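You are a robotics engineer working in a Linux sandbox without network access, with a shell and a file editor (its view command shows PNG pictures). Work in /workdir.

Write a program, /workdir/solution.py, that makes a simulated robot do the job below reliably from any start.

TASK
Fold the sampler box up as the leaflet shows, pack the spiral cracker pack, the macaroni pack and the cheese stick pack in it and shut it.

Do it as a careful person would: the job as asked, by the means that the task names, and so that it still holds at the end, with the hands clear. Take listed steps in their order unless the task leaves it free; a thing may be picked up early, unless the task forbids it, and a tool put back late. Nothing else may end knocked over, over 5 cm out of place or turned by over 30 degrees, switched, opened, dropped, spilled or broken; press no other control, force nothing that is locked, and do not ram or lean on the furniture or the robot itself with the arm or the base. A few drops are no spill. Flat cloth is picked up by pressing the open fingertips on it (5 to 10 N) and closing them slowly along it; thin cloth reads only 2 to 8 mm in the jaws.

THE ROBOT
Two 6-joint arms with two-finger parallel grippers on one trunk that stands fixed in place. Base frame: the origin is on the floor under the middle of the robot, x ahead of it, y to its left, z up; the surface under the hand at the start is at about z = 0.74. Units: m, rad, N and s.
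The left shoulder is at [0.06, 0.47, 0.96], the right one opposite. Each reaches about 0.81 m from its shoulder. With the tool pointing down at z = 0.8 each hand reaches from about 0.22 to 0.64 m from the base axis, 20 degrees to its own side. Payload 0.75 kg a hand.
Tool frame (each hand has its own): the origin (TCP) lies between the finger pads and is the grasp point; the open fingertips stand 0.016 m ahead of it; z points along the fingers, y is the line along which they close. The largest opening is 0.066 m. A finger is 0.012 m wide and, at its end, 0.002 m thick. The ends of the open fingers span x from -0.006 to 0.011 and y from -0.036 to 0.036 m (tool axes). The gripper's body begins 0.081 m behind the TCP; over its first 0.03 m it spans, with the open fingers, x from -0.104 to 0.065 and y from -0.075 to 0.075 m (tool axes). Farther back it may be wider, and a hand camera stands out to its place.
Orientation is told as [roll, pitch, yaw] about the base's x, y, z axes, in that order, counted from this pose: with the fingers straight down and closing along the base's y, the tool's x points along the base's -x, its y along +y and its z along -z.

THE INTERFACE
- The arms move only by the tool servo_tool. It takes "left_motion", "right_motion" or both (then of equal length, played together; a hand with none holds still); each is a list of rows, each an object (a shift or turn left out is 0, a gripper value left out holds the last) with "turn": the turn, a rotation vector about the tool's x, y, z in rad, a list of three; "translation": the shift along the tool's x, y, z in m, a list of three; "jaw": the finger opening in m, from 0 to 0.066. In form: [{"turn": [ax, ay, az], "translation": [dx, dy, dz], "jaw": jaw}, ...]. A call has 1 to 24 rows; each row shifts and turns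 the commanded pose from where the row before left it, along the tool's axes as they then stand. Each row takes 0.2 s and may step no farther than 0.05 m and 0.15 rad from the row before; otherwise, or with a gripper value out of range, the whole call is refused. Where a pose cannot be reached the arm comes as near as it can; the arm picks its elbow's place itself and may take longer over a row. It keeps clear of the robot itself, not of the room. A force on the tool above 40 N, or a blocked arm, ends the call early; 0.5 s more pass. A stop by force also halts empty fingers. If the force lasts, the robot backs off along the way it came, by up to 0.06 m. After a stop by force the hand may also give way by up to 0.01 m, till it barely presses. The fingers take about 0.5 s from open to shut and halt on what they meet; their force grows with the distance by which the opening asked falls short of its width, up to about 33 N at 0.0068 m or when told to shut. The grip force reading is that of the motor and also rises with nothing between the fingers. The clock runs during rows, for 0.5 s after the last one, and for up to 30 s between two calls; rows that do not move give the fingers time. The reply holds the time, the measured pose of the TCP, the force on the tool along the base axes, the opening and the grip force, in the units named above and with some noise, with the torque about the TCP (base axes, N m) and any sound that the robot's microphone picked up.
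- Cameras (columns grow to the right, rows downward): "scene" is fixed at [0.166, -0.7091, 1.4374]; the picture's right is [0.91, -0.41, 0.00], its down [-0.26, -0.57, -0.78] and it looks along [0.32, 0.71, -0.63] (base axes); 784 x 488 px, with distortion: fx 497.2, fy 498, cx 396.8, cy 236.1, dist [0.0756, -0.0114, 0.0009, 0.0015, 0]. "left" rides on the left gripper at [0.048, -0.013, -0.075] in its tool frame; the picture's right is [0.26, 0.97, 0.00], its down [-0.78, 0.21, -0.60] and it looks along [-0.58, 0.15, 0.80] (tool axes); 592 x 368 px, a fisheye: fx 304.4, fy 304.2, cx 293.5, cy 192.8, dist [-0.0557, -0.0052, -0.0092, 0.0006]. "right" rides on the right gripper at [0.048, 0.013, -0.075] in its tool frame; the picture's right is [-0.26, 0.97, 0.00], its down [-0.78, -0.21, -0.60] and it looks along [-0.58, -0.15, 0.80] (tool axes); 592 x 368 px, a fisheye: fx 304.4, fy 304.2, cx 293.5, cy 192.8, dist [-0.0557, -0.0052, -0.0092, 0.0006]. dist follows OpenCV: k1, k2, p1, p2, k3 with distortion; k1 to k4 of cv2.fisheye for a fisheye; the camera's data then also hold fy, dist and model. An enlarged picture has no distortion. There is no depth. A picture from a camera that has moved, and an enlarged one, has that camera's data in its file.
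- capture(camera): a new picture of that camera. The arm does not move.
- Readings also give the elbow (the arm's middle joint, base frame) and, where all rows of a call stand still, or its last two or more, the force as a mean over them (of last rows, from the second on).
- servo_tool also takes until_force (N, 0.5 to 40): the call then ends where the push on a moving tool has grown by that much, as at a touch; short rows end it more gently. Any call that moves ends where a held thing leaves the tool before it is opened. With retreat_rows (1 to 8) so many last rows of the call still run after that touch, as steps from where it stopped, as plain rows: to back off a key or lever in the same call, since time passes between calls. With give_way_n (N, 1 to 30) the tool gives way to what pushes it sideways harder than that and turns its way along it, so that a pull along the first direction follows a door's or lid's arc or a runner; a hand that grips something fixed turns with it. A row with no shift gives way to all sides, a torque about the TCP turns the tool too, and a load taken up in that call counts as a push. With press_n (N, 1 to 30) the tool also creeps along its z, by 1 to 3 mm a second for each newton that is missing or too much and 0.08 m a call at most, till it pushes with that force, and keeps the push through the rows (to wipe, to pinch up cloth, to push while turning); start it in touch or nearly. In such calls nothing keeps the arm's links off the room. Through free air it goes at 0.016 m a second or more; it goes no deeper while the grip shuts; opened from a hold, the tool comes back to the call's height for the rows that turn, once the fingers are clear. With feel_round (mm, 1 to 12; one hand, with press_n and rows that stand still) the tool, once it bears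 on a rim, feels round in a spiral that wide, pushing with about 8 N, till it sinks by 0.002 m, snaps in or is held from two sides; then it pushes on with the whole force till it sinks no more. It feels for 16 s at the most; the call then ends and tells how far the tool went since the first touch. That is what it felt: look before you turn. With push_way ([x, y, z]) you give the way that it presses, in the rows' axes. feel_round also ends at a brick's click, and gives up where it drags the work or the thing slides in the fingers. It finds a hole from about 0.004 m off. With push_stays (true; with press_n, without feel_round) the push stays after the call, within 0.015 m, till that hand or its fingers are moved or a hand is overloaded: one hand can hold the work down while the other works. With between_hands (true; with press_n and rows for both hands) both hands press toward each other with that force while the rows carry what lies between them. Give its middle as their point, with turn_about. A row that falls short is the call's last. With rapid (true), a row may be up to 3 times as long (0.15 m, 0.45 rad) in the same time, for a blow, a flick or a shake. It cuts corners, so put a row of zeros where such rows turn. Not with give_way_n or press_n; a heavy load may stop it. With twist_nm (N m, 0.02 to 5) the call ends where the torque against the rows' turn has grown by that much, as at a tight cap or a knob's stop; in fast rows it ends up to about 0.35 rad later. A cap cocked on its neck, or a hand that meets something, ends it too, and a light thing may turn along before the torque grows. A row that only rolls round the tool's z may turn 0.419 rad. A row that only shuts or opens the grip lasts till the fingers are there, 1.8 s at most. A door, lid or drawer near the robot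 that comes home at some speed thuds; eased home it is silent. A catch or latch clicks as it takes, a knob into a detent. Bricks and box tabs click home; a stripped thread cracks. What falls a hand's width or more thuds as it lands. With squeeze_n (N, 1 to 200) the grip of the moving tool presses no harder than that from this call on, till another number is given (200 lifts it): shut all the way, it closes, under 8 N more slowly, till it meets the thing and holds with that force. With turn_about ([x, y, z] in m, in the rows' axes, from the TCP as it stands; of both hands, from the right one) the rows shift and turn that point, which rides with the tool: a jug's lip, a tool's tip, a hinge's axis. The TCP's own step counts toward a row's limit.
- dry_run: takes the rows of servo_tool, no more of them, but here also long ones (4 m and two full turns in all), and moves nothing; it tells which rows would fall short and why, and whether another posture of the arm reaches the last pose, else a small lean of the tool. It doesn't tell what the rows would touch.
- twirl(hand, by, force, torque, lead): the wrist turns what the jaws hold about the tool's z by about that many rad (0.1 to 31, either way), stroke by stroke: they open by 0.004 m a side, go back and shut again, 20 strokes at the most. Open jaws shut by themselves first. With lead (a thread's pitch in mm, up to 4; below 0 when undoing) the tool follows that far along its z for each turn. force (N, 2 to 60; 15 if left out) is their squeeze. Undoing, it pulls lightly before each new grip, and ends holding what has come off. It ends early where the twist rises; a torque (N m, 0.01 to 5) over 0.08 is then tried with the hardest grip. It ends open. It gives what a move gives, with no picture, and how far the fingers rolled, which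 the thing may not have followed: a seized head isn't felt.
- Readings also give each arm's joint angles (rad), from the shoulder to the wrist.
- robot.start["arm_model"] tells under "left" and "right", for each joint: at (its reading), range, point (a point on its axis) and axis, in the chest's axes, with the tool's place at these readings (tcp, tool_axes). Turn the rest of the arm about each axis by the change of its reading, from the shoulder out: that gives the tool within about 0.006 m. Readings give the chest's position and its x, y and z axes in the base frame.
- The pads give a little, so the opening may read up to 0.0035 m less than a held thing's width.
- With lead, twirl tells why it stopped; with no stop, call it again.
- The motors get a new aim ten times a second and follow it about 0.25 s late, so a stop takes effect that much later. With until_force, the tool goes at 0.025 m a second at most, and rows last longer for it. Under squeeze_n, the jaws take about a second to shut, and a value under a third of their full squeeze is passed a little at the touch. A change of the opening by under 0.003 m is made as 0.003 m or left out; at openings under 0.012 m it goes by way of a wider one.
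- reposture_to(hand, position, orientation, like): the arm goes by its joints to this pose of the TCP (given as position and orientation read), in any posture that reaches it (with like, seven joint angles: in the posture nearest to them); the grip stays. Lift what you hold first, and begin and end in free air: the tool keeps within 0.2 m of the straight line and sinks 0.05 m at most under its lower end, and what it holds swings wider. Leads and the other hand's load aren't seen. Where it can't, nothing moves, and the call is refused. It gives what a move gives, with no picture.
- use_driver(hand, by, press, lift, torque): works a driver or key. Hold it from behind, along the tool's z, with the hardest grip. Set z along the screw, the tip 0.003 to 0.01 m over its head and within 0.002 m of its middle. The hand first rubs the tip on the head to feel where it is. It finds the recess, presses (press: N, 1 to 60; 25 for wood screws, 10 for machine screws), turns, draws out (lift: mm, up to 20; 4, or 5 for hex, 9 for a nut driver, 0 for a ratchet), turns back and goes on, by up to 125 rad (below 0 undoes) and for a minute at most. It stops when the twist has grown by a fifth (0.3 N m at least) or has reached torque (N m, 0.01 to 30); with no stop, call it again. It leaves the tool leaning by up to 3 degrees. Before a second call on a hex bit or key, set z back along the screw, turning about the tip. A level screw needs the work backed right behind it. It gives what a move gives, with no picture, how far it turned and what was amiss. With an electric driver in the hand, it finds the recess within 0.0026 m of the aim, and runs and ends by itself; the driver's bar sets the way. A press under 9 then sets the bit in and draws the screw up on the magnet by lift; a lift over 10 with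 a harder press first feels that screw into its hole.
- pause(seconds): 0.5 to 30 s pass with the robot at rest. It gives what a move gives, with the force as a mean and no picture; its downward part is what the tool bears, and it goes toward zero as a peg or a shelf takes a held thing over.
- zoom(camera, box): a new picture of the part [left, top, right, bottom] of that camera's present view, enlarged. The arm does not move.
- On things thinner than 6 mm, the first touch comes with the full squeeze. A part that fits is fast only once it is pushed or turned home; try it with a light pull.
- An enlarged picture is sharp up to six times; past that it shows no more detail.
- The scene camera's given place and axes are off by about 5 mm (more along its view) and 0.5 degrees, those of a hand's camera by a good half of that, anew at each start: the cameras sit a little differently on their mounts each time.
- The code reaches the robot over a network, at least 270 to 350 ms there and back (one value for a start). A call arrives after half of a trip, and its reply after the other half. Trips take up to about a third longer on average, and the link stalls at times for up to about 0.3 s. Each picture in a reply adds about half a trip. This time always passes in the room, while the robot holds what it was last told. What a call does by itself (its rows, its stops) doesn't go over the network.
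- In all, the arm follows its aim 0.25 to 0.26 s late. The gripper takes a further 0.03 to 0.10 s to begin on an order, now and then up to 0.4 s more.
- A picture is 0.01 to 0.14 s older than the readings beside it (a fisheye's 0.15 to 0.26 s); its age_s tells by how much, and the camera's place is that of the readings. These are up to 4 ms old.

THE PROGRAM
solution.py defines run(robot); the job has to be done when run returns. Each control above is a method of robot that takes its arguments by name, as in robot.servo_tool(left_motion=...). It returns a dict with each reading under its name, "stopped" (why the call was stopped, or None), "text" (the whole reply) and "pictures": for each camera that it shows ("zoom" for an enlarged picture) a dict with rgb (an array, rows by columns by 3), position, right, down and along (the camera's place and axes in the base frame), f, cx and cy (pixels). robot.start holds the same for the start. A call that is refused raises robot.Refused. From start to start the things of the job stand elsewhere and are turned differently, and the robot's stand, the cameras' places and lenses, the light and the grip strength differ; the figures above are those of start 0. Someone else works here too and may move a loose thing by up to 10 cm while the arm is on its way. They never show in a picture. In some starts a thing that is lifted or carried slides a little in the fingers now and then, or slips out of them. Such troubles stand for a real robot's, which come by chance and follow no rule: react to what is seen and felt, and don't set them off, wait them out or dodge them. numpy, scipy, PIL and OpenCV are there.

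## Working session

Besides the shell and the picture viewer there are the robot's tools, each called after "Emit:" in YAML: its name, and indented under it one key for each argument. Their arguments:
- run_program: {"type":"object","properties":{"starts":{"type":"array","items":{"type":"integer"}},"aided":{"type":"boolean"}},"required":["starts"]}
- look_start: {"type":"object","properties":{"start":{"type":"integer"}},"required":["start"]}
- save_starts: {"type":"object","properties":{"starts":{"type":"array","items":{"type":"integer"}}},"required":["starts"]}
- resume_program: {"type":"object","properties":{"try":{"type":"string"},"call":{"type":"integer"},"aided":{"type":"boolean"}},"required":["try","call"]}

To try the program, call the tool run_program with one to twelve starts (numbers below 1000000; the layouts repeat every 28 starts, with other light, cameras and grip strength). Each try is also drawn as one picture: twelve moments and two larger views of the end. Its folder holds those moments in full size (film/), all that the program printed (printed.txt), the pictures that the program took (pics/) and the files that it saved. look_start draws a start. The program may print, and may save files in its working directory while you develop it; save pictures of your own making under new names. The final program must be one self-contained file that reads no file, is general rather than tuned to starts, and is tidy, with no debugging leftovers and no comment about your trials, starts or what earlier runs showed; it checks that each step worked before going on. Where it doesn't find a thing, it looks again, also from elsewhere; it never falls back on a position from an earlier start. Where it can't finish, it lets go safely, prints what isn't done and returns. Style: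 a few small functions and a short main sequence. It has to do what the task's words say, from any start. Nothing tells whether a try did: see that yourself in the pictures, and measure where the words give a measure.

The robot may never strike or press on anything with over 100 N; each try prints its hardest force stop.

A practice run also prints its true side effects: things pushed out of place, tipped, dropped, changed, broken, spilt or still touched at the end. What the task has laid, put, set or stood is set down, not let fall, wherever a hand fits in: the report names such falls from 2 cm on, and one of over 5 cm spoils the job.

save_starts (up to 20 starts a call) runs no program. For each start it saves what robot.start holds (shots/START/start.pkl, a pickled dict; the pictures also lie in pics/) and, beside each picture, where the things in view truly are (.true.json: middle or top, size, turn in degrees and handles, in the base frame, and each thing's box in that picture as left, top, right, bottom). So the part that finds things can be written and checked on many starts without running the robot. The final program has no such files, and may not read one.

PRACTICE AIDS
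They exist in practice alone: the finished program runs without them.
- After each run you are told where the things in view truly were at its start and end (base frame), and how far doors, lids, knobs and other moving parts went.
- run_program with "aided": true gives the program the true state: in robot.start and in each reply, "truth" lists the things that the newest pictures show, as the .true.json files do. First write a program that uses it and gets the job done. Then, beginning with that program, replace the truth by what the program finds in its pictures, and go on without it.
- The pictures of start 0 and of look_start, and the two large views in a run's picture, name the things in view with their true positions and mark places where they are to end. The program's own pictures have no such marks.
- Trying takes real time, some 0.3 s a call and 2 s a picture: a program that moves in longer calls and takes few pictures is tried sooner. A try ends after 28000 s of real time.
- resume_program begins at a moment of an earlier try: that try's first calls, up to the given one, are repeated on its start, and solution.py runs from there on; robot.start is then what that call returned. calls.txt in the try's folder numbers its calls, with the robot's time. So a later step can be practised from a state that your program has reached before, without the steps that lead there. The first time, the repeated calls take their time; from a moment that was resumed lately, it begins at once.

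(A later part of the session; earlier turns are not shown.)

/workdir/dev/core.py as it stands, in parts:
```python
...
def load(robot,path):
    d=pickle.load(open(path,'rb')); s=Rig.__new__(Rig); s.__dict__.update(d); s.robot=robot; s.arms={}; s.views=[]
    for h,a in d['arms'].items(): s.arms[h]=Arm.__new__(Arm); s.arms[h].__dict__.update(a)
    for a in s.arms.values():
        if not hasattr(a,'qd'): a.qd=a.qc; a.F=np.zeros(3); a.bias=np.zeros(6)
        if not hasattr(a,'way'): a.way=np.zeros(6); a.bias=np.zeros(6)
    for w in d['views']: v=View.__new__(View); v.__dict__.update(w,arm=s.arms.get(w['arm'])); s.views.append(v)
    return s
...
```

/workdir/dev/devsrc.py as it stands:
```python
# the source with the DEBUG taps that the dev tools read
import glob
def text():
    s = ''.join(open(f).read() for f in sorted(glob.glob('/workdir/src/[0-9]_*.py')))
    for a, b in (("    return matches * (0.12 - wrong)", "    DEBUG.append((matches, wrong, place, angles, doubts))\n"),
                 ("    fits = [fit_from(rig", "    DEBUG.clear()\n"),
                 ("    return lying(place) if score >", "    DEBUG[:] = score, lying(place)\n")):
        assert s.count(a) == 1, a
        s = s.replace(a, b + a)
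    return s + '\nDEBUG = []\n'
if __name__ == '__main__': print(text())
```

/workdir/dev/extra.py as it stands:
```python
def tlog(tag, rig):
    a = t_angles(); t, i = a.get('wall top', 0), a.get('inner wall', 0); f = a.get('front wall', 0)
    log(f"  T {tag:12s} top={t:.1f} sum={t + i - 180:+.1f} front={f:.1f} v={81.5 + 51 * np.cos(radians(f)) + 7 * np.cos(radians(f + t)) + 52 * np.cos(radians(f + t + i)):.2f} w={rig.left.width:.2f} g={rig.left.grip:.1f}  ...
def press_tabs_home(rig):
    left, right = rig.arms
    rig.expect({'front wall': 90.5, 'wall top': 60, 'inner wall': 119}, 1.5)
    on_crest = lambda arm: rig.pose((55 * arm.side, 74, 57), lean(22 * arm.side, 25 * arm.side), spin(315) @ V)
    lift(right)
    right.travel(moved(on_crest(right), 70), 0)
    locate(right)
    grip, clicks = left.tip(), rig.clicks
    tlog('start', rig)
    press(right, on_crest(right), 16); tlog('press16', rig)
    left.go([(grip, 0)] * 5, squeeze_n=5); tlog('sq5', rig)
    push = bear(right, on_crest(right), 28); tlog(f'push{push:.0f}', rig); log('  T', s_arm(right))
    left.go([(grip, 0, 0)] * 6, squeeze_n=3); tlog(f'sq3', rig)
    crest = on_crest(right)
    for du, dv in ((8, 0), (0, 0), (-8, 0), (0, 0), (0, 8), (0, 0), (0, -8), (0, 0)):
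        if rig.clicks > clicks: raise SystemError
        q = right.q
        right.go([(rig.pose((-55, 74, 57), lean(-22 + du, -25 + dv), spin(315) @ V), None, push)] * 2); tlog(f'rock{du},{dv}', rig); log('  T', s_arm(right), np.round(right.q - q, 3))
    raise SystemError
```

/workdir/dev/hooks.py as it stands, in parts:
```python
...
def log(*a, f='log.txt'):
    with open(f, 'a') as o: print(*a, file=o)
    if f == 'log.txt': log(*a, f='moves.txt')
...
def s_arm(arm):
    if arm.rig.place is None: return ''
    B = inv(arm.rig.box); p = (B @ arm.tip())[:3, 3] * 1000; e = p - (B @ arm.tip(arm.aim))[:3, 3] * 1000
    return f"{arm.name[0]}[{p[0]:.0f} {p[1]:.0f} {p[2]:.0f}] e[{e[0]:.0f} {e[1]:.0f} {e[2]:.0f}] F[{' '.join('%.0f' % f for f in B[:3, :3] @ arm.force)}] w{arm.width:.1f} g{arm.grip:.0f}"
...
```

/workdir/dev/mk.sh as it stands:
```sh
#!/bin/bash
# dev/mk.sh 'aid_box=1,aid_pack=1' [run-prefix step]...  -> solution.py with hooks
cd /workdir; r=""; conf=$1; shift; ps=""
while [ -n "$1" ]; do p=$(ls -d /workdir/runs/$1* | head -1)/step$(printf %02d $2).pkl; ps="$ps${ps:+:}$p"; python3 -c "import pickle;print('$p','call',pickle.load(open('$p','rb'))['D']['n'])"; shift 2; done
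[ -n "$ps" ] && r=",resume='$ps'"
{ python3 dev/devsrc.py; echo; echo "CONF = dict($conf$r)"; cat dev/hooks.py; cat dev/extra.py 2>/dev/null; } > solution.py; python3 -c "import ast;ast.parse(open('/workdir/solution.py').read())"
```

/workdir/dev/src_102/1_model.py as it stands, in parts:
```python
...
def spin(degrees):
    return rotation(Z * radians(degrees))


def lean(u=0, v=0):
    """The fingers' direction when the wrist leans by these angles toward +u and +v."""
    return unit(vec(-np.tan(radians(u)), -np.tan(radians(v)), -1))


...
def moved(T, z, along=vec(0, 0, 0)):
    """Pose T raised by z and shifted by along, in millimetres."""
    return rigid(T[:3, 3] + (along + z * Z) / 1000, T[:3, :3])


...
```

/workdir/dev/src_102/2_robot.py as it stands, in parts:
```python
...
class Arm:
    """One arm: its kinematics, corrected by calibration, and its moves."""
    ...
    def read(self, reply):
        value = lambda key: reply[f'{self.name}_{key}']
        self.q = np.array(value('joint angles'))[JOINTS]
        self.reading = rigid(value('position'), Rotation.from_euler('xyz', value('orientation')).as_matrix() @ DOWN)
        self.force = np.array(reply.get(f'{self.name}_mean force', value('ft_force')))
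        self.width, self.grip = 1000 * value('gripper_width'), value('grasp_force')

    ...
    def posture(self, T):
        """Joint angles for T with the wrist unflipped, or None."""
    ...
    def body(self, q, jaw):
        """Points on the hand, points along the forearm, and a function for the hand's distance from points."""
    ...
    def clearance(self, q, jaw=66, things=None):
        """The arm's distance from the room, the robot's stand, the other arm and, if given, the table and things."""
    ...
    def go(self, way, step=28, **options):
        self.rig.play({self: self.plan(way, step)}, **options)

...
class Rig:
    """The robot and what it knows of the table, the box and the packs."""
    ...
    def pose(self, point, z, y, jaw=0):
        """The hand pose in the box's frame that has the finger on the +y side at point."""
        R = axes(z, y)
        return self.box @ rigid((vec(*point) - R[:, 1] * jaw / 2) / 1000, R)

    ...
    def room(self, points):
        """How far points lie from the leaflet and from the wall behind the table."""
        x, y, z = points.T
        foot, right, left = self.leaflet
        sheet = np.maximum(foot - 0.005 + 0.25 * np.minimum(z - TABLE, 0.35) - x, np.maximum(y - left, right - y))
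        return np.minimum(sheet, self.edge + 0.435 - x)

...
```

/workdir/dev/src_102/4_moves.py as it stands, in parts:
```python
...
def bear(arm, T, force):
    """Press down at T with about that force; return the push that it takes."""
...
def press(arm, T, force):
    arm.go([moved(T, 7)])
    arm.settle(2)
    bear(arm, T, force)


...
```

```bash
cd /workdir; grep "  T \|TROUB" $(ls -dt runs/* | head -1)/log.txt | cut -c1-150
```

```text
  T start        top=57.3 sum=-0.7 front=90.6 v=74.95 w=7.80 g=32.4 Fr=1 Fl=2 clicks=0
  T press16      top=57.7 sum=-0.7 front=90.6 v=74.92 w=7.80 g=33.4 Fr=15 Fl=-0 clicks=0
  T sq5          top=58.4 sum=-1.4 front=90.5 v=74.24 w=9.00 g=7.1 Fr=15 Fl=-3 clicks=0
  T push19       top=60.4 sum=-0.6 front=90.5 v=74.85 w=8.70 g=6.5 Fr=30 Fl=-6 clicks=0
  T r[-52 72 56] e[3 -2 -1] F[-2 -5 30] w0.0 g16
  T sq3          top=69.1 sum=-0.2 front=90.0 v=74.78 w=9.20 g=4.1 Fr=30 Fl=-5 clicks=0
  T rock8,0      top=69.6 sum=-0.3 front=89.9 v=74.67 w=9.20 g=4.6 Fr=28 Fl=-3 clicks=0
  T r[-52 73 55] e[3 -1 -2] F[-6 -12 28] w0.0 g16 [-0.045  0.022 -0.07   0.251  0.072 -0.206]
  T rock0,0      top=69.7 sum=-0.4 front=89.9 v=74.57 w=9.20 g=4.6 Fr=25 Fl=-4 clicks=0
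  T r[-52 73 55] e[3 -1 -2] F[1 5 25] w0.0 g16 [ 0.047 -0.019  0.067 -0.258 -0.077  0.204]
  T rock-8,0     top=69.7 sum=-0.5 front=89.9 v=74.48 w=9.20 g=4.5 Fr=26 Fl=-3 clicks=0
  T r[-52 73 56] e[3 -1 -1] F[-1 -1 26] w0.0 g17 [ 0.047  0.     0.038 -0.302 -0.014  0.234]
  T rock0,0      top=69.9 sum=-0.5 front=89.9 v=74.48 w=9.20 g=4.4 Fr=26 Fl=-4 clicks=0
  T r[-52 73 56] e[3 -1 -1] F[-4 -8 26] w0.0 g16 [-0.047  0.    -0.042  0.297  0.021 -0.232]
  T rock0,8      top=70.0 sum=-0.6 front=89.9 v=74.38 w=9.20 g=4.3 Fr=29 Fl=-3 clicks=0
  T r[-52 74 57] e[3 0 -0] F[-5 -12 29] w0.0 g16 [ 0.026  0.073 -0.178 -0.03   0.231 -0.033]
  T rock0,0      top=70.2 sum=-0.5 front=89.9 v=74.46 w=9.20 g=4.6 Fr=24 Fl=-2 clicks=0
  T r[-52 74 55] e[3 -0 -2] F[2 4 24] w0.0 g17 [-0.026 -0.071  0.178  0.035 -0.236  0.033]
  T rock0,-8     top=70.2 sum=-0.7 front=89.9 v=74.28 w=9.40 g=5.0 Fr=25 Fl=-3 clicks=0
  T r[-51 73 55] e[4 -1 -2] F[1 3 25] w0.0 g17 [-0.032 -0.046  0.14   0.089 -0.223 -0.023]
  T rock0,0      top=70.2 sum=-0.8 front=89.9 v=74.19 w=9.40 g=4.7 Fr=29 Fl=-4 clicks=0
  T r[-52 73 55] e[3 -1 -2] F[-4 -12 29] w0.0 g16 [ 0.032  0.044 -0.136 -0.093  0.221  0.023]
```

```bash
cd /workdir; python3 - <<'EOF'
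s = open('dev/extra.py').read()
s = s[:s.index('    push = bear(right, on_crest(right), 28)')] + '''    push = bear(right, on_crest(right), 31); tlog(f'push{push:.0f}', rig); log('  T', s_arm(right))
    for squeeze, pull in ((3, 0), (3, 14), (2, 0), (2, 14), (1, 0), (1, 14), (4, 0), (4, 14)):
        left.go([(grip, 0, pull)] * 5, squeeze_n=squeeze); tlog(f'sq{squeeze} p{pull}', rig); log('  T', s_arm(left))
        if rig.clicks > clicks: raise SystemError
    raise SystemError
'''
open('dev/extra.py','w').write(s)
EOF
dev/mk.sh 'aid_box=0,aid_pack=0,until=10,stop=1' 102_start263 9 102_start262 9 102_start267 9 102_start261 9 >/dev/null
```

```text
(no output)
```

Emit:
resume_program:
  try: "runs/102_start263"
  call: 318
  aided: true

```text
start 263: the program ran to its end; ended at 800 s after 21 calls; force stops 0; side effects: sampler is still touched; sampler front is still touched; sampler roll is still touched; sampler inner is still touched; picture: runs/109_start263/film.png
truly, at the start (base frame, m): sampler box middle [0.332, 0.138, 0.741], turned 166.0 degrees; spiral cracker pack middle [0.491, 0.38, 0.754], turned -154.0 degrees; sampler box inside top [0.331, 0.136, 0.743], turned 166.0 degrees; macaroni pack middle [0.349, 0.496, 0.754], turned -29.0 degrees; cheese stick pack middle [0.324, -0.259, 0.754], turned -139.0 degrees; sampler box back wall middle [0.305, 0.034, 0.741], turned to -0.0 degrees (shut 90.0, open 0.0); sampler box lid middle [0.28, -0.065, 0.741], turned to -0.0 degrees (shut 90.0, open 0.0); sampler box right back ear middle [0.197, 0.062, 0.741], turned to 0.0 degrees (shut 90.0, open 0.0); sampler box right lid wing middle [0.181, -0.043, 0.741], turned to 0.0 degrees (shut 90.0, open 0.0); sampler box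 left back ear middle [0.414, 0.006, 0.741], turned to 0.0 degrees (shut 90.0, open 0.0); sampler box left lid wing middle [0.378, -0.094, 0.741], turned to 0.0 degrees (shut 90.0, open 0.0); sampler box lid flap middle [0.256, -0.159, 0.741], turned to 0.0 degrees (shut 90.0, open 0.0); sampler box right side middle [0.223, 0.165, 0.741], turned to -0.0 degrees (shut 90.0, open 0.0); sampler box left side middle [0.441, 0.11, 0.741], turned to -0.0 degrees (shut 90.0, open 0.0); sampler box leaflet middle [0.585, 0.047, 0.89], turned -91.0 degrees; sampler box front wall middle [0.359, 0.242, 0.741], turned to -0.0 degrees (shut 90.0, open 0.0)
truly, at the end (base frame, m): sampler box middle [0.392, 0.034, 0.742], turned -178.0 degrees; spiral cracker pack middle [0.491, 0.38, 0.754], turned -154.0 degrees; sampler box inside top [0.392, 0.033, 0.743], turned -178.0 degrees; macaroni pack middle [0.349, 0.496, 0.754], turned -29.0 degrees; cheese stick pack middle [0.329, -0.413, 0.754], turned -142.0 degrees; sampler box left front ear middle [0.447, 0.114, 0.766], turned to 89.6 degrees (shut 90.0, open 0.0); sampler box inner wall middle [0.39, 0.109, 0.767], turned to 90.4 degrees (shut 90.0, open 0.0); sampler box front wall middle [0.39, 0.116, 0.767], turned to 89.9 degrees (shut 90.0, open 0.0); sampler box right front ear middle [0.334, 0.111, 0.766], turned to 89.6 degrees (shut 90.0, open 0.0); sampler box wall top middle [0.39, 0.113, 0.792], turned to 90.1 degrees (shut 90.0, open 0.0); sampler box right side middle [0.307, 0.032, 0.767], turned to 91.5 degrees (shut 90.0, open 0.0); sampler box left side middle [0.478, 0.037, 0.767], turned to 91.5 degrees (shut 90.0, open 0.0); sampler box right back ear middle [0.337, -0.044, 0.767], turned to 92.0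 degrees (shut 90.0, open 0.0); sampler box left back ear middle [0.452, -0.04, 0.767], turned to 93.5 degrees (shut 90.0, open 0.0); sampler box leaflet middle [0.591, 0.047, 0.89], turned -93.0 degrees; sampler box back wall middle [0.395, -0.073, 0.742], turned to -0.3 degrees (shut 90.0, open 0.0)
truly, parts that move: sampler box back wall turns from 90 (shut) to 0 (open) degrees: -0 at the start, -1.4 to -0 on the way, -0.3 at the end; sampler box lid turns from 90 (shut) to 0 (open) degrees: -0 at the start, -0.3 to 0.4 on the way, -0.3 at the end; sampler box right back ear turns from 90 (shut) to 0 (open) degrees: 0 at the start, 0 to 92 on the way, 92 at the end; sampler box right lid wing turns from 90 (shut) to 0 (open) degrees: 0 at the start, 0 to 0.4 on the way, 0.3 at the end; sampler box left back ear turns from 90 (shut) to 0 (open) degrees: 0 at the start, 0 to 93.8 on the way, 93.5 at the end; sampler box left lid wing turns from 90 (shut) to 0 (open) degrees: 0 at the start, 0 to 0.3 on the way, 0.3 at the end; sampler box lid flap turns from 90 (shut) to 0 (open) degrees: 0 at the start, 0 to 0 on the way, 0 at the end; sampler box right side turns from 90 (shut) to 0 (open) degrees: -0 at the start, -0 to 91.9 on the way, 91.5 at the end
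stopped
```

```bash
cd /workdir; grep "  T \|TROUB" $(ls -dt runs/* | head -1)/log.txt | cut -c1-150
```

```text
  T start        top=57.3 sum=-0.8 front=90.6 v=74.85 w=7.80 g=33.2 Fr=1 Fl=2 clicks=0
  T press16      top=58.1 sum=-0.7 front=90.5 v=74.90 w=7.80 g=33.3 Fr=16 Fl=-0 clicks=0
  T sq5          top=58.9 sum=-1.2 front=90.5 v=74.39 w=9.00 g=6.7 Fr=16 Fl=-3 clicks=0
  T push22       top=67.8 sum=-0.1 front=90.1 v=74.93 w=9.00 g=7.5 Fr=33 Fl=-6 clicks=0
  T r[-53 73 55] e[2 -1 -2] F[-1 -2 33] w0.0 g17
  T sq3 p0       top=69.7 sum=-0.4 front=89.9 v=74.57 w=9.20 g=4.1 Fr=34 Fl=-3 clicks=0
  T l[51 77 29] e[1 -1 -1] F[1 -1 -3] w9.2 g4
  T sq3 p14      top=70.9 sum=+0.1 front=89.9 v=74.98 w=9.40 g=3.9 Fr=34 Fl=7 clicks=0
  T l[44 83 7] e[-7 5 -22] F[4 -5 7] w9.4 g4
  T sq2 p0       top=70.9 sum=-0.4 front=89.9 v=74.52 w=9.70 g=4.3 Fr=35 Fl=-4 clicks=0
  T l[44 83 15] e[-7 5 -14] F[-0 1 -4] w9.7 g4
  T sq2 p14      top=71.3 sum=+0.1 front=89.9 v=74.96 w=9.70 g=3.2 Fr=35 Fl=6 clicks=0
  T l[41 83 6] e[-9 5 -23] F[3 -5 6] w9.7 g3
  T sq1 p0       top=71.2 sum=-1.2 front=89.8 v=73.79 w=10.10 g=2.9 Fr=35 Fl=-5 clicks=0
  T l[44 82 15] e[-6 4 -14] F[-1 1 -5] w10.1 g3
  T sq1 p14      top=71.5 sum=+0.1 front=89.9 v=74.95 w=9.90 g=2.3 Fr=34 Fl=4 clicks=0
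  T l[40 82 6] e[-10 5 -23] F[2 -5 4] w9.9 g2
  T sq4 p0       top=71.3 sum=-1.2 front=89.8 v=73.78 w=10.30 g=3.8 Fr=35 Fl=-8 clicks=0
  T l[43 83 15] e[-7 5 -15] F[0 0 -8] w10.3 g4
  T sq4 p14      top=89.6 sum=+0.5 front=89.9 v=74.95 w=9.90 g=2.2 Fr=32 Fl=5 clicks=2
  T l[41 83 4] e[-10 5 -25] F[2 -4 5] w9.9 g2
```

```bash
cd /workdir; python3 - <<'EOF'
s = open('dev/extra.py').read()
s = s[:s.index('    for squeeze, pull in ((3, 0), (3, 14)')] + '''    for squeeze, pull in ((3, 0), (3, 8), (1, 0)):
        left.go([(grip, 0, pull)] * 5, squeeze_n=squeeze); tlog(f'sq{squeeze} p{pull}', rig); log('  T', s_arm(left))
    for z in (10, 20, 30, 45):
        if rig.clicks > clicks: raise SystemError
        left.go([moved(grip, z, z * 0.2 * U)], 3); tlog(f'rise {z}', rig); log('  T', s_arm(left))
    left.go([moved(on_crest(left), 20)] + [(moved(on_crest(left), 20), 0)] * 2, squeeze_n=200); tlog('over', rig)
    press(left, on_crest(left), 25); tlog('both', rig); log('  T', s_arm(left))
    raise SystemError
'''
open('dev/extra.py','w').write(s)
EOF
dev/mk.sh 'aid_box=0,aid_pack=0,until=10,stop=1' 102_start263 9 102_start262 9 102_start267 9 102_start261 9 >/dev/null
```

```text
(no output)
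```

Emit:
resume_program:
  try: "runs/102_start263"
  call: 318
  aided: true

```text
start 263: the program ran to its end; ended at 806 s after 27 calls; force stops 0; side effects: sampler roll is still touched; sampler leaflet is still touched; picture: runs/110_start263/film.png
truly, at the start (base frame, m): sampler box middle [0.332, 0.138, 0.741], turned 166.0 degrees; spiral cracker pack middle [0.491, 0.38, 0.754], turned -154.0 degrees; sampler box inside top [0.331, 0.136, 0.743], turned 166.0 degrees; macaroni pack middle [0.349, 0.496, 0.754], turned -29.0 degrees; cheese stick pack middle [0.324, -0.259, 0.754], turned -139.0 degrees; sampler box back wall middle [0.305, 0.034, 0.741], turned to -0.0 degrees (shut 90.0, open 0.0); sampler box lid middle [0.28, -0.065, 0.741], turned to -0.0 degrees (shut 90.0, open 0.0); sampler box right back ear middle [0.197, 0.062, 0.741], turned to 0.0 degrees (shut 90.0, open 0.0); sampler box right lid wing middle [0.181, -0.043, 0.741], turned to 0.0 degrees (shut 90.0, open 0.0); sampler box left back ear middle [0.414, 0.006, 0.741], turned to 0.0 degrees (shut 90.0, open 0.0); sampler box left lid wing middle [0.378, -0.094, 0.741], turned to 0.0 degrees (shut 90.0, open 0.0); sampler box lid flap middle [0.256, -0.159, 0.741], turned to 0.0 degrees (shut 90.0, open 0.0); sampler box right side middle [0.223, 0.165, 0.741], turned to -0.0 degrees (shut 90.0, open 0.0); sampler box left side middle [0.441, 0.11, 0.741], turned to -0.0 degrees (shut 90.0, open 0.0); sampler box leaflet middle [0.585, 0.047, 0.89], turned -91.0 degrees; sampler box front wall middle [0.359, 0.242, 0.741], turned to -0.0 degrees (shut 90.0, open 0.0)
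truly, at the end (base frame, m): sampler box middle [0.391, 0.031, 0.742], turned -180.0 degrees; spiral cracker pack middle [0.491, 0.38, 0.754], turned -154.0 degrees; sampler box inside top [0.391, 0.029, 0.744], turned -180.0 degrees; macaroni pack middle [0.349, 0.496, 0.754], turned -29.0 degrees; cheese stick pack middle [0.329, -0.413, 0.754], turned -142.0 degrees; sampler box left front ear middle [0.447, 0.11, 0.766], turned to 89.6 degrees (shut 90.0, open 0.0); sampler box right front ear middle [0.334, 0.109, 0.766], turned to 89.6 degrees (shut 90.0, open 0.0); sampler box wall top middle [0.39, 0.11, 0.792], turned to 94.9 degrees (shut 90.0, open 0.0); sampler box front wall middle [0.39, 0.113, 0.767], turned to 89.7 degrees (shut 90.0, open 0.0); sampler box inner wall middle [0.39, 0.107, 0.767], turned to 85.6 degrees (shut 90.0, open 0.0); sampler box right side middle [0.305, 0.031, 0.768], turned to 91.4 degrees (shut 90.0, open 0.0); sampler box left side middle [0.477, 0.032, 0.768], turned to 91.4 degrees (shut 90.0, open 0.0); sampler box right back ear middle [0.334, -0.046, 0.768], turned to 92.0 degrees (shut 90.0, open 0.0); sampler box leaflet middle [0.597, 0.045, 0.89], turned -92.0 degrees; sampler box left back ear middle [0.449, -0.045, 0.768], turned to 93.7 degrees (shut 90.0, open 0.0); sampler box back wall middle [0.391, -0.076, 0.743], turned to -1.0 degrees (shut 90.0, open 0.0)
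truly, parts that move: sampler box back wall turns from 90 (shut) to 0 (open) degrees: -0 at the start, -1.4 to -0 on the way, -1 at the end; sampler box lid turns from 90 (shut) to 0 (open) degrees: -0 at the start, -0.3 to 0.4 on the way, -0.3 at the end; sampler box right back ear turns from 90 (shut) to 0 (open) degrees: 0 at the start, 0 to 92 on the way, 92 at the end; sampler box right lid wing turns from 90 (shut) to 0 (open) degrees: 0 at the start, 0 to 0.4 on the way, 0.3 at the end; sampler box left back ear turns from 90 (shut) to 0 (open) degrees: 0 at the start, 0 to 93.8 on the way, 93.7 at the end; sampler box left lid wing turns from 90 (shut) to 0 (open) degrees: 0 at the start, 0 to 0.3 on the way, 0.3 at the end; sampler box lid flap turns from 90 (shut) to 0 (open) degrees: 0 at the start, 0 to 0 on the way, 0 at the end; sampler box right side turns from 90 (shut) to 0 (open) degrees: -0 at the start, -0 to 91.9 on the way, 91.4 at the end
stopped
```

```bash
cd /workdir; grep "  T \|TROUB" $(ls -dt runs/* | head -1)/log.txt | cut -c1-150
```

```text
  T start        top=57.2 sum=-0.8 front=90.6 v=74.86 w=7.80 g=28.5 Fr=-0 Fl=1 clicks=0
  T press16      top=58.6 sum=-0.6 front=90.5 v=74.96 w=8.00 g=28.6 Fr=20 Fl=-2 clicks=0
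  T sq5          top=59.4 sum=-1.0 front=90.5 v=74.55 w=8.70 g=7.0 Fr=18 Fl=-3 clicks=0
  T push22       top=67.6 sum=-0.1 front=90.1 v=74.93 w=9.00 g=7.5 Fr=32 Fl=-5 clicks=0
  T r[-53 72 56] e[2 -2 -1] F[1 -0 32] w0.0 g0
  T sq3 p0       top=69.6 sum=-0.5 front=89.9 v=74.49 w=9.20 g=4.7 Fr=33 Fl=-4 clicks=0
  T l[52 77 28] e[1 -0 -1] F[0 -0 -4] w9.2 g5
  T sq3 p8       top=70.7 sum=+0.0 front=89.9 v=74.90 w=9.20 g=4.4 Fr=32 Fl=8 clicks=0
  T l[50 78 19] e[-1 1 -10] F[1 -3 8] w9.2 g4
  T sq1 p0       top=70.9 sum=-0.5 front=89.9 v=74.43 w=9.40 g=3.1 Fr=34 Fl=-8 clicks=0
  T l[50 79 19] e[-2 1 -11] F[7 -6 -8] w9.4 g3
  T rise 10      top=70.9 sum=-1.0 front=89.8 v=73.98 w=9.90 g=3.5 Fr=33 Fl=-2 clicks=0
  T l[48 80 27] e[-5 2 -13] F[0 -0 -2] w9.9 g4
  T rise 20      top=71.2 sum=-1.2 front=89.8 v=73.79 w=9.90 g=3.6 Fr=33 Fl=-1 clicks=0
  T l[49 80 36] e[-6 2 -14] F[1 -1 -1] w9.9 g4
  T rise 30      top=71.3 sum=-1.2 front=89.8 v=73.78 w=9.90 g=2.5 Fr=34 Fl=-6 clicks=0
  T l[52 80 46] e[-5 3 -14] F[-1 1 -6] w9.9 g2
  T rise 45      top=71.5 sum=-1.2 front=89.7 v=73.78 w=0.00 g=26.0 Fr=35 Fl=-2 clicks=0
  T l[59 77 71] e[-2 -0 -3] F[-0 1 -2] w0.0 g26
  T over         top=72.5 sum=-1.2 front=89.6 v=73.74 w=0.00 g=25.9 Fr=35 Fl=1 clicks=0
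  T both         top=94.9 sum=+0.5 front=89.7 v=74.97 w=0.00 g=26.1 Fr=32 Fl=24 clicks=2
  T l[54 73 55] e[-1 -1 -2] F[0 -0 24] w0.0 g26
```

```bash
cd /workdir; cat > dev/leaf.py <<'EOF'
import sys, glob, pickle, numpy as np
for r in sys.argv[1:]:
    for d in sorted(glob.glob(f'runs/{r}_*')):
        v = pickle.load(open(d+'/views.pkl','rb')); last = None; out = []
        for x in v:
            t = x['truth'].get('leaflet')
            if t:
                c = np.array(t['centre'])
                if last is not None and np.linalg.norm(c - last) > 0.0012: out.append(f"{lastn}-{x['n']} {x['step'][:22]}: {np.round((c-last)*1000)[:2]}")
                last, lastn = c, x['n']
        print(d[5:], f"edge={v[-1]['room'][0]:.3f}", '; '.join(out))
EOF
python3 dev/leaf.py 102 093; cat dev/v.py | head -50
```

```text
102_start256 edge=0.312 
102_start257 edge=0.320 
102_start258 edge=0.258 
102_start259 edge=0.208 140-165 fold the near side up: [5. 0.]; 278-320 roll the inner wall ov: [3. 0.]
102_start260 edge=0.214 92-101 fold the far side up: [ 2. -1.]; 278-296 roll the inner wall ov: [2. 0.]
102_start261 edge=0.252 
102_start262 edge=0.306 
102_start263 edge=0.206 273-326 roll the inner wall ov: [6. 0.]; 326-350 roll the inner wall ov: [ 5. -1.]; 364-389 roll the inner wall ov: [ 2. -1.]
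102_start264 edge=0.254 504-510 put the cheese stick p: [1. 5.]
102_start265 edge=0.256 
102_start266 edge=0.306 
102_start267 edge=0.310 
093_start244 edge=0.358 
093_start245 edge=0.206 
093_start246 edge=0.310 
093_start247 edge=0.258 
093_start248 edge=0.210 272-311 roll the inner wall ov: [3. 0.]; 311-334 roll the inner wall ov: [2. 0.]
093_start249 edge=0.260 
093_start250 edge=0.260 
093_start251 edge=0.354 
093_start252 edge=0.316 
093_start253 edge=0.312 
093_start254 edge=0.262 
093_start255 edge=0.308 
"""offline views: load(run) -> list of View objects with .rec"""
import glob, pickle, os, numpy as np, cv2
import sys as _s; _s.path.insert(0,'/workdir/dev'); import devsrc; src = devsrc.text()
exec(compile(src, 'src', 'exec'), globals())
np.set_printoptions(precision=2, suppress=True, linewidth=200)
SHORT = {'far side':'F','near side':'N','far front ear':'Ff','near front ear':'Nf','far back ear':'Fb','near back ear':'Nb','front wall':'front','wall top':'top','inner wall':'inner','back wall':'back','lid':'lid','far wing':'Fw','near wing':'Nw','flap':'flap'}
class Stub: pass
def records(run):
    d = sorted(glob.glob(f'/workdir/runs/{run}*'))[0]; R = pickle.load(open(d + '/views.pkl', 'rb'))
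    fs = sorted((f for f in glob.glob(d + '/pics/*.png')), key=lambda f: int(os.path.basename(f).split('_')[0]))
    first = int(os.path.basename(fs[0]).split('_')[0]); fs = [f for f in fs if int(os.path.basename(f).split('_')[0]) != first or not os.path.basename(f).startswith('000')]
    fs = fs[len(fs) - len(R):]
    for i, (r, f) in enumerate(zip(R, fs)):
        assert (r['arm'] or 'scene') in f, (run, i, f)
        r['file'], r['run'], r['i'] = f, os.path.basename(d), i
    known = {}
    for r in R:
        now = {n: r['truth'][n]['now'] for n in SHORT if n in r['truth']}
        r['t_now'] = now; r['t_angles'] = {**r['angles'], **now}
    return R
def make(r):
    v = View.__new__(View); v.rec = r; v.lens = dict(r['lens']); v.rgb = cv2.imread(r['file'])[..., ::-1].copy(); v.pose = r['pose']; v.arm = None
    g = Stub(); g.colours = r['step'] != 'find the blank'; g.edge, g.ends, g.leaflet = r['room']; v.blank_out(g); v.arm = r['arm']
    v.paint(r['colour']); return v
def rig_for(r):
    g = Stub(); g.place = r['place'].copy(); g.angles = dict(r['angles']); g.doubts = dict(r.get('doubts', {})); g.packs = dict(r['packs']); g.dropped = set(); g.edge, g.ends, g.leaflet = r['room']; return g
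def t_pack(r, name):
    t = r['truth'].get(name)
    return None if t is None or r['gauge'] is None else r['gauge'] @ lying((*t['centre'][:2], radians(t['yaw'])), t['foot_top_z'][0] - TABLE)
def draw(v, place=None, angles=None, colour=(0, 0, 255), im=None, k=1):
    im = cv2.resize(v.rgb, None, fx=k, fy=k, interpolation=cv2.INTER_CUBIC) if im is None else im
    if place is not None:
        for name in PANELS:
            p = (v.project(apply(panel_pose(place, angles, name), RIMS[name][0] + 1.5 * Z)) + 0.5) * k - 0.5
            cv2.polylines(im, [np.round(p * 16).astype(np.int32)], True, colour, 1, cv2.LINE_AA, 4)
    return im
def sheet(ims, cols=3, labels=None, path='/workdir/pics/m.png', w=None):
    h0, w0 = ims[0].shape[:2]; w = w or w0; h = h0 * w // w0; out = np.zeros((h * -(-len(ims) // cols), w * cols, 3), np.uint8)
    for i, im in enumerate(ims):
        im = cv2.resize(im, (w, h), interpolation=cv2.INTER_AREA)
        if labels: cv2.putText(im, str(labels[i]), (4, 14), 0, 0.45, (255, 255, 0), 1, cv2.LINE_AA)
        out[i // cols * h:(i // cols + 1) * h, i % cols * w:(i % cols + 1) * w] = im
    cv2.imwrite(path, out[..., ::-1])
```

```bash
cd /workdir; sed -n 136,155p src/4_moves.py; sed -n 187,290p src/4_moves.py
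```

```text
# ---------------------------------------------------------------------------------------------- handling

def parked(arm):
    return rigid(vec(0.3, 0.42 * arm.side, 1.0), DOWN)


def lift(arm):
    """Stop pushing and rise above the walls."""
    here, arm.holds = arm.tip(), None
    if here[2, 3] < TABLE + 0.08:
        arm.go([here, moved(here, 95 - 1000 * (here[2, 3] - TABLE))])


def park(arm):
    if norm(gap(arm.tip(), parked(arm))[:3]) > 0.05:
        lift(arm)
        arm.travel(parked(arm))


def close_on(arm, way, squeeze, name, widths=(1, 5)):
    """Shut the jaws along a way, wait till they have stopped, and see that they hold something that wide."""
    arm.go(way, squeeze_n=squeeze)
    for _ in range(3):
        if arm.grip < 2 or arm.width > widths[1]:
            arm.rig.pause(0.6)
    require(widths[0] < arm.width < widths[1], f'the fingers missed the {name}')


def drag_spot(arm, ends):
    """A hand pose in the box's frame, on a panel that still lies flat, that is in reach at both ends of a drag."""
    rig = arm.rig
    if rig.packed:
        rows = [-110] if arm.side > 0 else [-250]
    else:
        flat = rig.angles['front wall'] + rig.angles['inner wall'] < 10
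        rows = (-200, -160, -250) if arm.side < 0 else (160, 110, 40) if flat else [-10]
    for roll, v, u in grid((0, 40, -40), rows, (0, 50, -50)).reshape(-1, 3):
        grip = rigid(vec(u, v, 3.5) / 1000, spin(roll) @ axes(lean(0, 15 * arm.side), -U * arm.side))
        if all((T @ grip)[0, 3] > rig.edge + 0.02 and arm.at_ease(moved(T @ grip, z), 0.02, 0) is not None
               for T in ends for z in (0, 70)):
            return grip
    raise Trouble('the box lies out of reach')


def drag(rig, goal):
    """Slide the box to the place goal under a fingertip of each hand."""
    for arm in rig.arms:
        park(arm)
    grips = {arm: drag_spot(arm, (rig.box, lying(goal))) for arm in rig.arms}
    for arm in rig.arms:
        arm.travel(moved(rig.box @ grips[arm], 70), 66)
    locate(rig.right)
    spots = {arm: (rig.box @ grip, lying(goal) @ grip) for arm, grip in grips.items()}
    rig.play({arm: arm.plan([(moved(start, z), 0) for z in (70, 60, 40, 20, 7, 0)] + [(start, 0, 10)])
              for arm, (start, _) in spots.items()}, squeeze_n=200)
    plans = {}
    for arm, (start, end) in spots.items():
        push = np.clip(21 - 0.65 * arm.force[2], 5, 12) * (0.55 * unit(gap(end, start)[:3] + 1e-6) - Z)
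        plans[arm] = arm.plan([(start, None, push * Z)] + [(end, None, push)] * 3, 10)
    rig.place = (rig.place + goal) / 2
    with suppress(Trouble):  # where a finger jams, the box has come only part of the way
        rig.play(plans)
        rig.place = goal
    rig.play({arm: arm.plan([arm.tip(), moved(arm.tip(), 90)]) for arm in rig.arms})
    park(rig.right)
    inspect(rig.left)


def bring_box(rig, nearest=0.372, farthest=0.41, inset=0.04, toward=0, slack=1):
    """See that the box lies square before the robot, its middle between these x and inset from the table's edge.

    Where the edge keeps it far out, it also goes toward the left or right hand, whichever has to reach across.
    """
    nearest = max(nearest, rig.edge + inset)
    farthest = max(farthest, nearest + 0.02)
    middle = (nearest + farthest) / 2
    goal = vec(middle, WORK_Y + toward * max(0, middle - 0.4), 0)
    for _ in range(8):
        if (np.abs(rig.place - goal) < slack * vec(farthest - middle, 0.012, radians(3))).all():
            return
        clear_way(rig, goal)
        drag(rig, goal)
    raise Trouble('the box does not slide into place')


def make_room(rig, end, toward):
    """Bring the box to where a hand fits beside its far or near edge, with table under the fingers."""
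    if end == 'far':
        farthest = min(0.393, rig.leaflet[0] - 0.175)
        bring_box(rig, min(0.372, farthest - 0.02), farthest, toward=1.5)
    else:
        bring_box(rig, 0.397, 0.43, inset=0.088, toward=toward)


class Crease:
    """The moves by which one hand raises a flat panel.  Points are (outward from the hinge, up)."""

    def __init__(self, arm, name, hinge, outward, length, y, slant=0):
        self.arm, self.rig, self.name, self.length = arm, arm.rig, name, length
        self.hinge, self.outward, self.upright = vec(*hinge, 0), outward, axes(lean(0, slant * arm.side), y)

    def outer(self, point, tilt=0, jaw=66):
        """The hand pose with the outer fingertip at point, tilted toward the hinge."""
        R = rotation(np.cross(self.outward, Z) * radians(tilt))
        middle = self.hinge + self.outward * point[0] + Z * point[1] - R @ self.outward * jaw / 2
        return self.rig.box @ rigid(middle / 1000, R @ self.upright)

    def inner(self, point, tilt, jaw):
        return self.outer(vec(*point) + jaw * polar(tilt), tilt, jaw)

    def edge(self, angle, inset=0):
        """A point on the panel's underside, inset from its free edge."""
        return vec(0, 1.5) + polar(angle) * (self.length - inset) + polar(angle - 90) * 1.5

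    def force(self, angle, newtons):
        along, up = polar(angle) * newtons
        return self.rig.box[:3, :3] @ (self.outward * along + Z * up)

    def felt_angle(self):
        T = inv(self.rig.box) @ self.arm.tip()
        finger = 1000 * T[:3, 3] + T[:3, 1] * np.sign(T[:3, 1] @ self.outward) * self.arm.width / 2 - self.hinge
        return np.degrees(np.arctan2(finger[2] - 1.5, finger @ self.outward)) + 1.5
```

```bash
cd /workdir; cat > dev/clear1.py <<'EOF'
import sys; sys.path.insert(0, '/workdir/dev')
from v import *
def load(p):
    state = pickle.load(open(p, 'rb')); rig = Rig.__new__(Rig); rig.__dict__.update(state['rig']); rig.arms = []
    for d in state['arms']: a = Arm.__new__(Arm); a.__dict__.update(d); a.rig = rig; rig.arms.append(a)
    rig.left, rig.right = rig.arms; return rig
if __name__ == '__main__':
  for run in ('102_start263', '102_start266', '093_start244'):
    rig = load(f'/workdir/runs/{run}/step09.pkl'); left, right = rig.arms; print(run, rig.place, rig.leaflet)
    right.q = right.posture(rig.pose((-55, 74, 57), lean(-22, -25), spin(315) @ V)); right.width = 0
    def show(tag, T, jaw):
        q = left.posture(T)
        if q is None: print(tag, 'no posture'); return
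        hand, fore, dist = left.body(q, jaw); oh, of, od = right.body(right.q, 0)
        print(f'{tag:28s} room {1000*rig.room(hand).min():5.0f} hands {1000*min(dist(oh), od(hand)):4.0f} all {1000*left.clearance(q, jaw):4.0f}', q)
    for u, lu in ((45, 10), (40, 5), (45, 0), (35, 5), (30, 8)):
        show(f'grip {u} {lu}', rig.pose((u, 83.5, 20), lean(lu, 0), V, 10), 10)
        show(f'  risen', rig.pose((u, 83.5, 70), lean(lu, 0), V, 10), 10)
    for u, lu, lv, s in ((55, 22, 25, 315), (45, 8, 8, 315), (45, 0, 0, 315), (35, 10, 10, 315), (45, 10, 10, 315), (45, 10, 0, 330), (45, 5, 5, 320), (30, 15, 15, 315)):
        show(f'crest {u} {lu} {lv} {s}', rig.pose((u, 74, 57), lean(lu, lv), spin(s) @ V), 0)
EOF
python3 dev/clear1.py
```

```text
102_start263 [0.39 0.04 0.01] (np.float64(0.5420000000000004), np.float64(-0.16399999999999948), np.float64(0.2520000000000009))
grip 45 10                   room     6 hands   33 all    6 [0.71 0.89 1.12 0.17 1.25 0.72]
  risen                      room    18 hands   20 all   12 [0.71 0.82 1.09 0.16 1.35 0.73]
grip 40 5                    room    21 hands   21 all   13 [0.74 0.83 1.24 0.11 1.12 0.77]
  risen                      room    34 hands    7 all   -1 [0.74 0.75 1.22 0.11 1.23 0.77]
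grip 45 0                    room    28 hands   18 all   10 [0.76 0.79 1.31 0.05 1.03 0.81]
  risen                      room    40 hands    3 all   -5 [0.76 0.71 1.28 0.05 1.14 0.81]
grip 35 5                    room    26 hands   16 all    8 [0.74 0.82 1.26 0.11 1.11 0.77]
  risen                      room    39 hands    2 all   -6 [0.74 0.73 1.24 0.11 1.22 0.78]
grip 30 8                    room    25 hands   15 all    7 [0.74 0.83 1.24 0.15 1.16 0.75]
  risen                      room    37 hands    2 all   -6 [0.74 0.75 1.21 0.15 1.27 0.76]
crest 55 22 25 315           room    -7 hands   51 all   -7 [ 0.53  0.84  1.19  0.62  1.25 -0.43]
crest 45 8 8 315             room    34 hands   22 all   14 [ 0.68  0.76  1.26  0.26  1.14 -0.13]
crest 45 0 0 315             room    50 hands   21 all   13 [0.76 0.74 1.27 0.05 1.12 0.04]
crest 35 10 10 315           room    41 hands   15 all    7 [ 0.67  0.74  1.3   0.31  1.13 -0.17]
crest 45 10 10 315           room    31 hands   22 all   14 [ 0.66  0.76  1.25  0.31  1.15 -0.17]
crest 45 10 0 330            room    16 hands   22 all   14 [0.71 0.85 1.08 0.16 1.33 0.22]
crest 45 5 5 320             room    35 hands   27 all   19 [0.71 0.75 1.26 0.18 1.13 0.02]
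crest 30 15 15 315           room    35 hands   13 all    5 [ 0.63  0.75  1.31  0.44  1.15 -0.27]
102_start266 [0.39 0.04 0.01] (np.float64(0.6380000000000005), np.float64(-0.3159999999999996), np.float64(0.10000000000000075))
grip 45 10                   room   101 hands   33 all   25 [0.7  0.89 1.12 0.14 1.26 0.66]
  risen                      room   113 hands   20 all   12 [0.7  0.81 1.09 0.14 1.37 0.67]
grip 40 5                    room   117 hands   21 all   13 [0.73 0.83 1.24 0.09 1.14 0.7 ]
  risen                      room   129 hands    7 all   -1 [0.73 0.74 1.22 0.08 1.25 0.71]
grip 45 0                    room   123 hands   18 all   10 [0.75 0.79 1.31 0.02 1.04 0.75]
  risen                      room   135 hands    3 all   -5 [0.75 0.71 1.28 0.02 1.15 0.75]
grip 35 5                    room   122 hands   16 all    8 [0.73 0.81 1.27 0.09 1.13 0.7 ]
  risen                      room   134 hands    2 all   -6 [0.73 0.73 1.24 0.08 1.23 0.71]
grip 30 8                    room   120 hands   15 all    7 [0.73 0.83 1.24 0.12 1.18 0.68]
  risen                      room   133 hands    2 all   -6 [0.73 0.75 1.21 0.12 1.29 0.69]
crest 55 22 25 315           room    89 hands   51 all   43 [ 0.53  0.84  1.19  0.59  1.27 -0.49]
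crest 45 8 8 315             room   130 hands   22 all   14 [ 0.67  0.75  1.26  0.23  1.16 -0.2 ]
crest 45 0 0 315             room   146 hands   21 all   13 [ 0.75  0.74  1.27  0.02  1.13 -0.03]
crest 35 10 10 315           room   136 hands   15 all    7 [ 0.66  0.73  1.3   0.29  1.14 -0.24]
crest 45 10 10 315           room   126 hands   22 all   14 [ 0.65  0.76  1.25  0.28  1.17 -0.24]
crest 45 10 0 330            room   112 hands   22 all   14 [0.71 0.84 1.08 0.14 1.35 0.15]
crest 45 5 5 320             room   131 hands   27 all   19 [ 0.7   0.75  1.26  0.15  1.14 -0.05]
crest 30 15 15 315           room   131 hands   13 all    5 [ 0.62  0.74  1.31  0.41  1.17 -0.33]
093_start244 [0.43 0.05 0.01] (np.float64(0.6980000000000005), np.float64(-0.3039999999999996), np.float64(0.11200000000000077))
grip 45 10                   room   117 hands   33 all   25 [0.64 0.99 0.91 0.14 1.34 0.65]
  risen                      room   130 hands   20 all   12 [0.64 0.92 0.88 0.14 1.44 0.66]
grip 40 5                    room   133 hands   21 all   13 [0.67 0.91 1.07 0.09 1.19 0.68]
  risen                      room   145 hands    7 all   -1 [0.67 0.84 1.04 0.09 1.3  0.69]
grip 45 0                    room   139 hands   18 all   10 [0.69 0.87 1.15 0.04 1.09 0.72]
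  risen                      room   152 hands    3 all   -5 [0.69 0.79 1.12 0.04 1.19 0.72]
grip 35 5                    room   138 hands   16 all    8 [0.68 0.9  1.1  0.1  1.18 0.69]
  risen                      room   150 hands    2 all   -6 [0.68 0.82 1.07 0.09 1.28 0.69]
grip 30 8                    room   136 hands   15 all    7 [0.67 0.92 1.07 0.13 1.23 0.67]
  risen                      room   149 hands    2 all   -6 [0.67 0.84 1.04 0.13 1.34 0.68]
crest 55 22 25 315           room   105 hands   51 all   43 [ 0.48  0.96  0.95  0.58  1.36 -0.43]
crest 45 8 8 315             room   146 hands   22 all   14 [ 0.62  0.85  1.08  0.24  1.22 -0.2 ]
crest 45 0 0 315             room   162 hands   21 all   13 [ 0.69  0.82  1.11  0.04  1.17 -0.06]
crest 35 10 10 315           room   152 hands   15 all    7 [ 0.61  0.83  1.13  0.29  1.21 -0.23]
crest 45 10 10 315           room   142 hands   22 all   14 [ 0.6   0.86  1.07  0.29  1.24 -0.24]
crest 45 10 0 330            room   128 hands   22 all   14 [0.65 0.95 0.87 0.14 1.43 0.15]
crest 45 5 5 320             room   147 hands   27 all   19 [ 0.64  0.83  1.09  0.16  1.2  -0.06]
crest 30 15 15 315           room   147 hands   13 all    5 [ 0.57  0.84  1.13  0.41  1.24 -0.31]
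```

```bash
cd /workdir; python3 - <<'EOF'
s = open('dev/extra.py').read()
s = s[:s.index('    left.go([(grip, 0)] * 5, squeeze_n=5)')] + '''    for k in range(14):
        out = []
        for jaw, squeeze in ((14, 200), (0, 200), (0, 5), (0, 5), (0, 3), (0, 3), (0, 1), (0, 1)):
            left.go([(grip, jaw)] * 5, squeeze_n=squeeze); out.append(f'{squeeze}:{left.width:.1f}/{left.grip:.0f}')
        log('  T', *out[1:])
    raise SystemError
'''
open('dev/extra.py','w').write(s)
EOF
dev/mk.sh 'aid_box=0,aid_pack=0,until=10,stop=1' 102_start263 9 102_start262 9 102_start267 9 102_start261 9 >/dev/null
```

```text
(no output)
```

Emit:
resume_program:
  try: "runs/102_start263"
  call: 318
  aided: true

```text
start 263: the program ran to its end; ended at 998 s after 124 calls; force stops 0; side effects: sampler front is still touched; sampler roll is still touched; sampler inner is still touched; sampler leaflet is still touched; picture: runs/111_start263/film.png
truly, at the start (base frame, m): sampler box middle [0.332, 0.138, 0.741], turned 166.0 degrees; spiral cracker pack middle [0.491, 0.38, 0.754], turned -154.0 degrees; sampler box inside top [0.331, 0.136, 0.743], turned 166.0 degrees; macaroni pack middle [0.349, 0.496, 0.754], turned -29.0 degrees; cheese stick pack middle [0.324, -0.259, 0.754], turned -139.0 degrees; sampler box back wall middle [0.305, 0.034, 0.741], turned to -0.0 degrees (shut 90.0, open 0.0); sampler box lid middle [0.28, -0.065, 0.741], turned to -0.0 degrees (shut 90.0, open 0.0); sampler box right back ear middle [0.197, 0.062, 0.741], turned to 0.0 degrees (shut 90.0, open 0.0); sampler box right lid wing middle [0.181, -0.043, 0.741], turned to 0.0 degrees (shut 90.0, open 0.0); sampler box left back ear middle [0.414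, 0.006, 0.741], turned to 0.0 degrees (shut 90.0, open 0.0); sampler box left lid wing middle [0.378, -0.094, 0.741], turned to 0.0 degrees (shut 90.0, open 0.0); sampler box lid flap middle [0.256, -0.159, 0.741], turned to 0.0 degrees (shut 90.0, open 0.0); sampler box right side middle [0.223, 0.165, 0.741], turned to -0.0 degrees (shut 90.0, open 0.0); sampler box left side middle [0.441, 0.11, 0.741], turned to -0.0 degrees (shut 90.0, open 0.0); sampler box leaflet middle [0.585, 0.047, 0.89], turned -91.0 degrees; sampler box front wall middle [0.359, 0.242, 0.741], turned to -0.0 degrees (shut 90.0, open 0.0)
truly, at the end (base frame, m): sampler box middle [0.388, 0.03, 0.742], turned 178.0 degrees; spiral cracker pack middle [0.491, 0.38, 0.754], turned -154.0 degrees; sampler box inside top [0.388, 0.029, 0.743], turned 178.0 degrees; macaroni pack middle [0.349, 0.496, 0.754], turned -29.0 degrees; cheese stick pack middle [0.329, -0.413, 0.754], turned -142.0 degrees; sampler box left front ear middle [0.447, 0.107, 0.766], turned to 89.6 degrees (shut 90.0, open 0.0); sampler box right front ear middle [0.334, 0.111, 0.766], turned to 89.6 degrees (shut 90.0, open 0.0); sampler box wall top middle [0.391, 0.109, 0.794], turned to 69.1 degrees (shut 90.0, open 0.0); sampler box inner wall middle [0.391, 0.105, 0.77], turned to 109.3 degrees (shut 90.0, open 0.0); sampler box front wall middle [0.391, 0.112, 0.767], turned to 89.9 degrees (shut 90.0, open 0.0); sampler box right side middle [0.302, 0.033, 0.767], turned to 91.6 degrees (shut 90.0, open 0.0); sampler box left side middle [0.474, 0.027, 0.767], turned to 91.6 degrees (shut 90.0, open 0.0); sampler box right back ear middle [0.328, -0.045, 0.767], turned to 91.7 degrees (shut 90.0, open 0.0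); sampler box left back ear middle [0.443, -0.048, 0.767], turned to 92.8 degrees (shut 90.0, open 0.0); sampler box leaflet middle [0.592, 0.047, 0.89], turned -92.0 degrees; sampler box back wall middle [0.385, -0.077, 0.742], turned to -0.3 degrees (shut 90.0, open 0.0)
truly, parts that move: sampler box back wall turns from 90 (shut) to 0 (open) degrees: -0 at the start, -1.3 to -0 on the way, -0.3 at the end; sampler box lid turns from 90 (shut) to 0 (open) degrees: -0 at the start, -0.3 to 0.4 on the way, -0.3 at the end; sampler box right back ear turns from 90 (shut) to 0 (open) degrees: 0 at the start, 0 to 92 on the way, 91.7 at the end; sampler box right lid wing turns from 90 (shut) to 0 (open) degrees: 0 at the start, 0 to 0.4 on the way, 0.3 at the end; sampler box left back ear turns from 90 (shut) to 0 (open) degrees: 0 at the start, 0 to 93.8 on the way, 92.8 at the end; sampler box left lid wing turns from 90 (shut) to 0 (open) degrees: 0 at the start, 0 to 0.3 on the way, 0.3 at the end; sampler box lid flap turns from 90 (shut) to 0 (open) degrees: 0 at the start, 0 to 0 on the way, 0 at the end; sampler box right side turns from 90 (shut) to 0 (open) degrees: -0 at the start, -0 to 91.9 on the way, 91.6 at the end
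stopped
```

```bash
cd /workdir; grep "  T \|TROUB" $(ls -dt runs/* | head -1)/log.txt | cut -c1-150
```

```text
  T start        top=57.4 sum=-0.7 front=90.6 v=74.94 w=7.80 g=33.0 Fr=0 Fl=1 clicks=0
  T press16      top=58.1 sum=-0.6 front=90.5 v=74.99 w=7.80 g=32.7 Fr=14 Fl=-1 clicks=0
  T 200:8.5/11 5:8.5/11 5:8.5/12 3:8.5/11 3:8.5/11 1:8.5/11 1:8.5/11
  T 200:8.3/21 5:8.3/21 5:8.3/21 3:8.3/20 3:8.3/20 1:8.3/21 1:8.3/21
  T 200:8.3/33 5:9.0/8 5:9.0/8 3:9.2/4 3:9.2/4 1:9.2/3 1:9.2/3
  T 200:8.3/33 5:9.0/7 5:9.0/7 3:9.2/4 3:9.2/4 1:9.4/4 1:9.4/4
  T 200:8.3/33 5:9.0/7 5:9.0/7 3:9.2/5 3:9.2/4 1:9.4/4 1:9.4/4
  T 200:8.3/32 5:9.0/7 5:9.0/7 3:9.2/5 3:9.2/5 1:9.4/4 1:9.4/3
  T 200:8.3/32 5:9.0/7 5:9.0/7 3:9.2/4 3:9.2/4 1:9.4/4 1:9.4/4
  T 200:8.3/31 5:9.0/7 5:9.0/8 3:9.2/4 3:9.2/5 1:9.4/3 1:9.4/3
  T 200:8.3/32 5:9.0/7 5:9.0/7 3:9.2/4 3:9.2/4 1:9.4/4 1:9.4/4
  T 200:8.3/32 5:9.0/7 5:9.0/8 3:9.2/4 3:9.2/5 1:9.7/3 1:9.7/3
  T 200:8.3/32 5:9.0/8 5:9.0/7 3:9.2/4 3:9.2/4 1:9.7/4 1:9.7/4
  T 200:8.3/33 5:9.0/7 5:9.0/7 3:9.2/5 3:9.2/5 1:9.7/4 1:9.7/3
  T 200:8.5/27 5:9.0/7 5:9.0/8 3:9.2/4 3:9.2/4 1:9.7/3 1:9.7/3
  T 200:8.3/32 5:9.0/8 5:9.0/8 3:9.2/5 3:9.4/4 1:9.7/4 1:9.7/3
```

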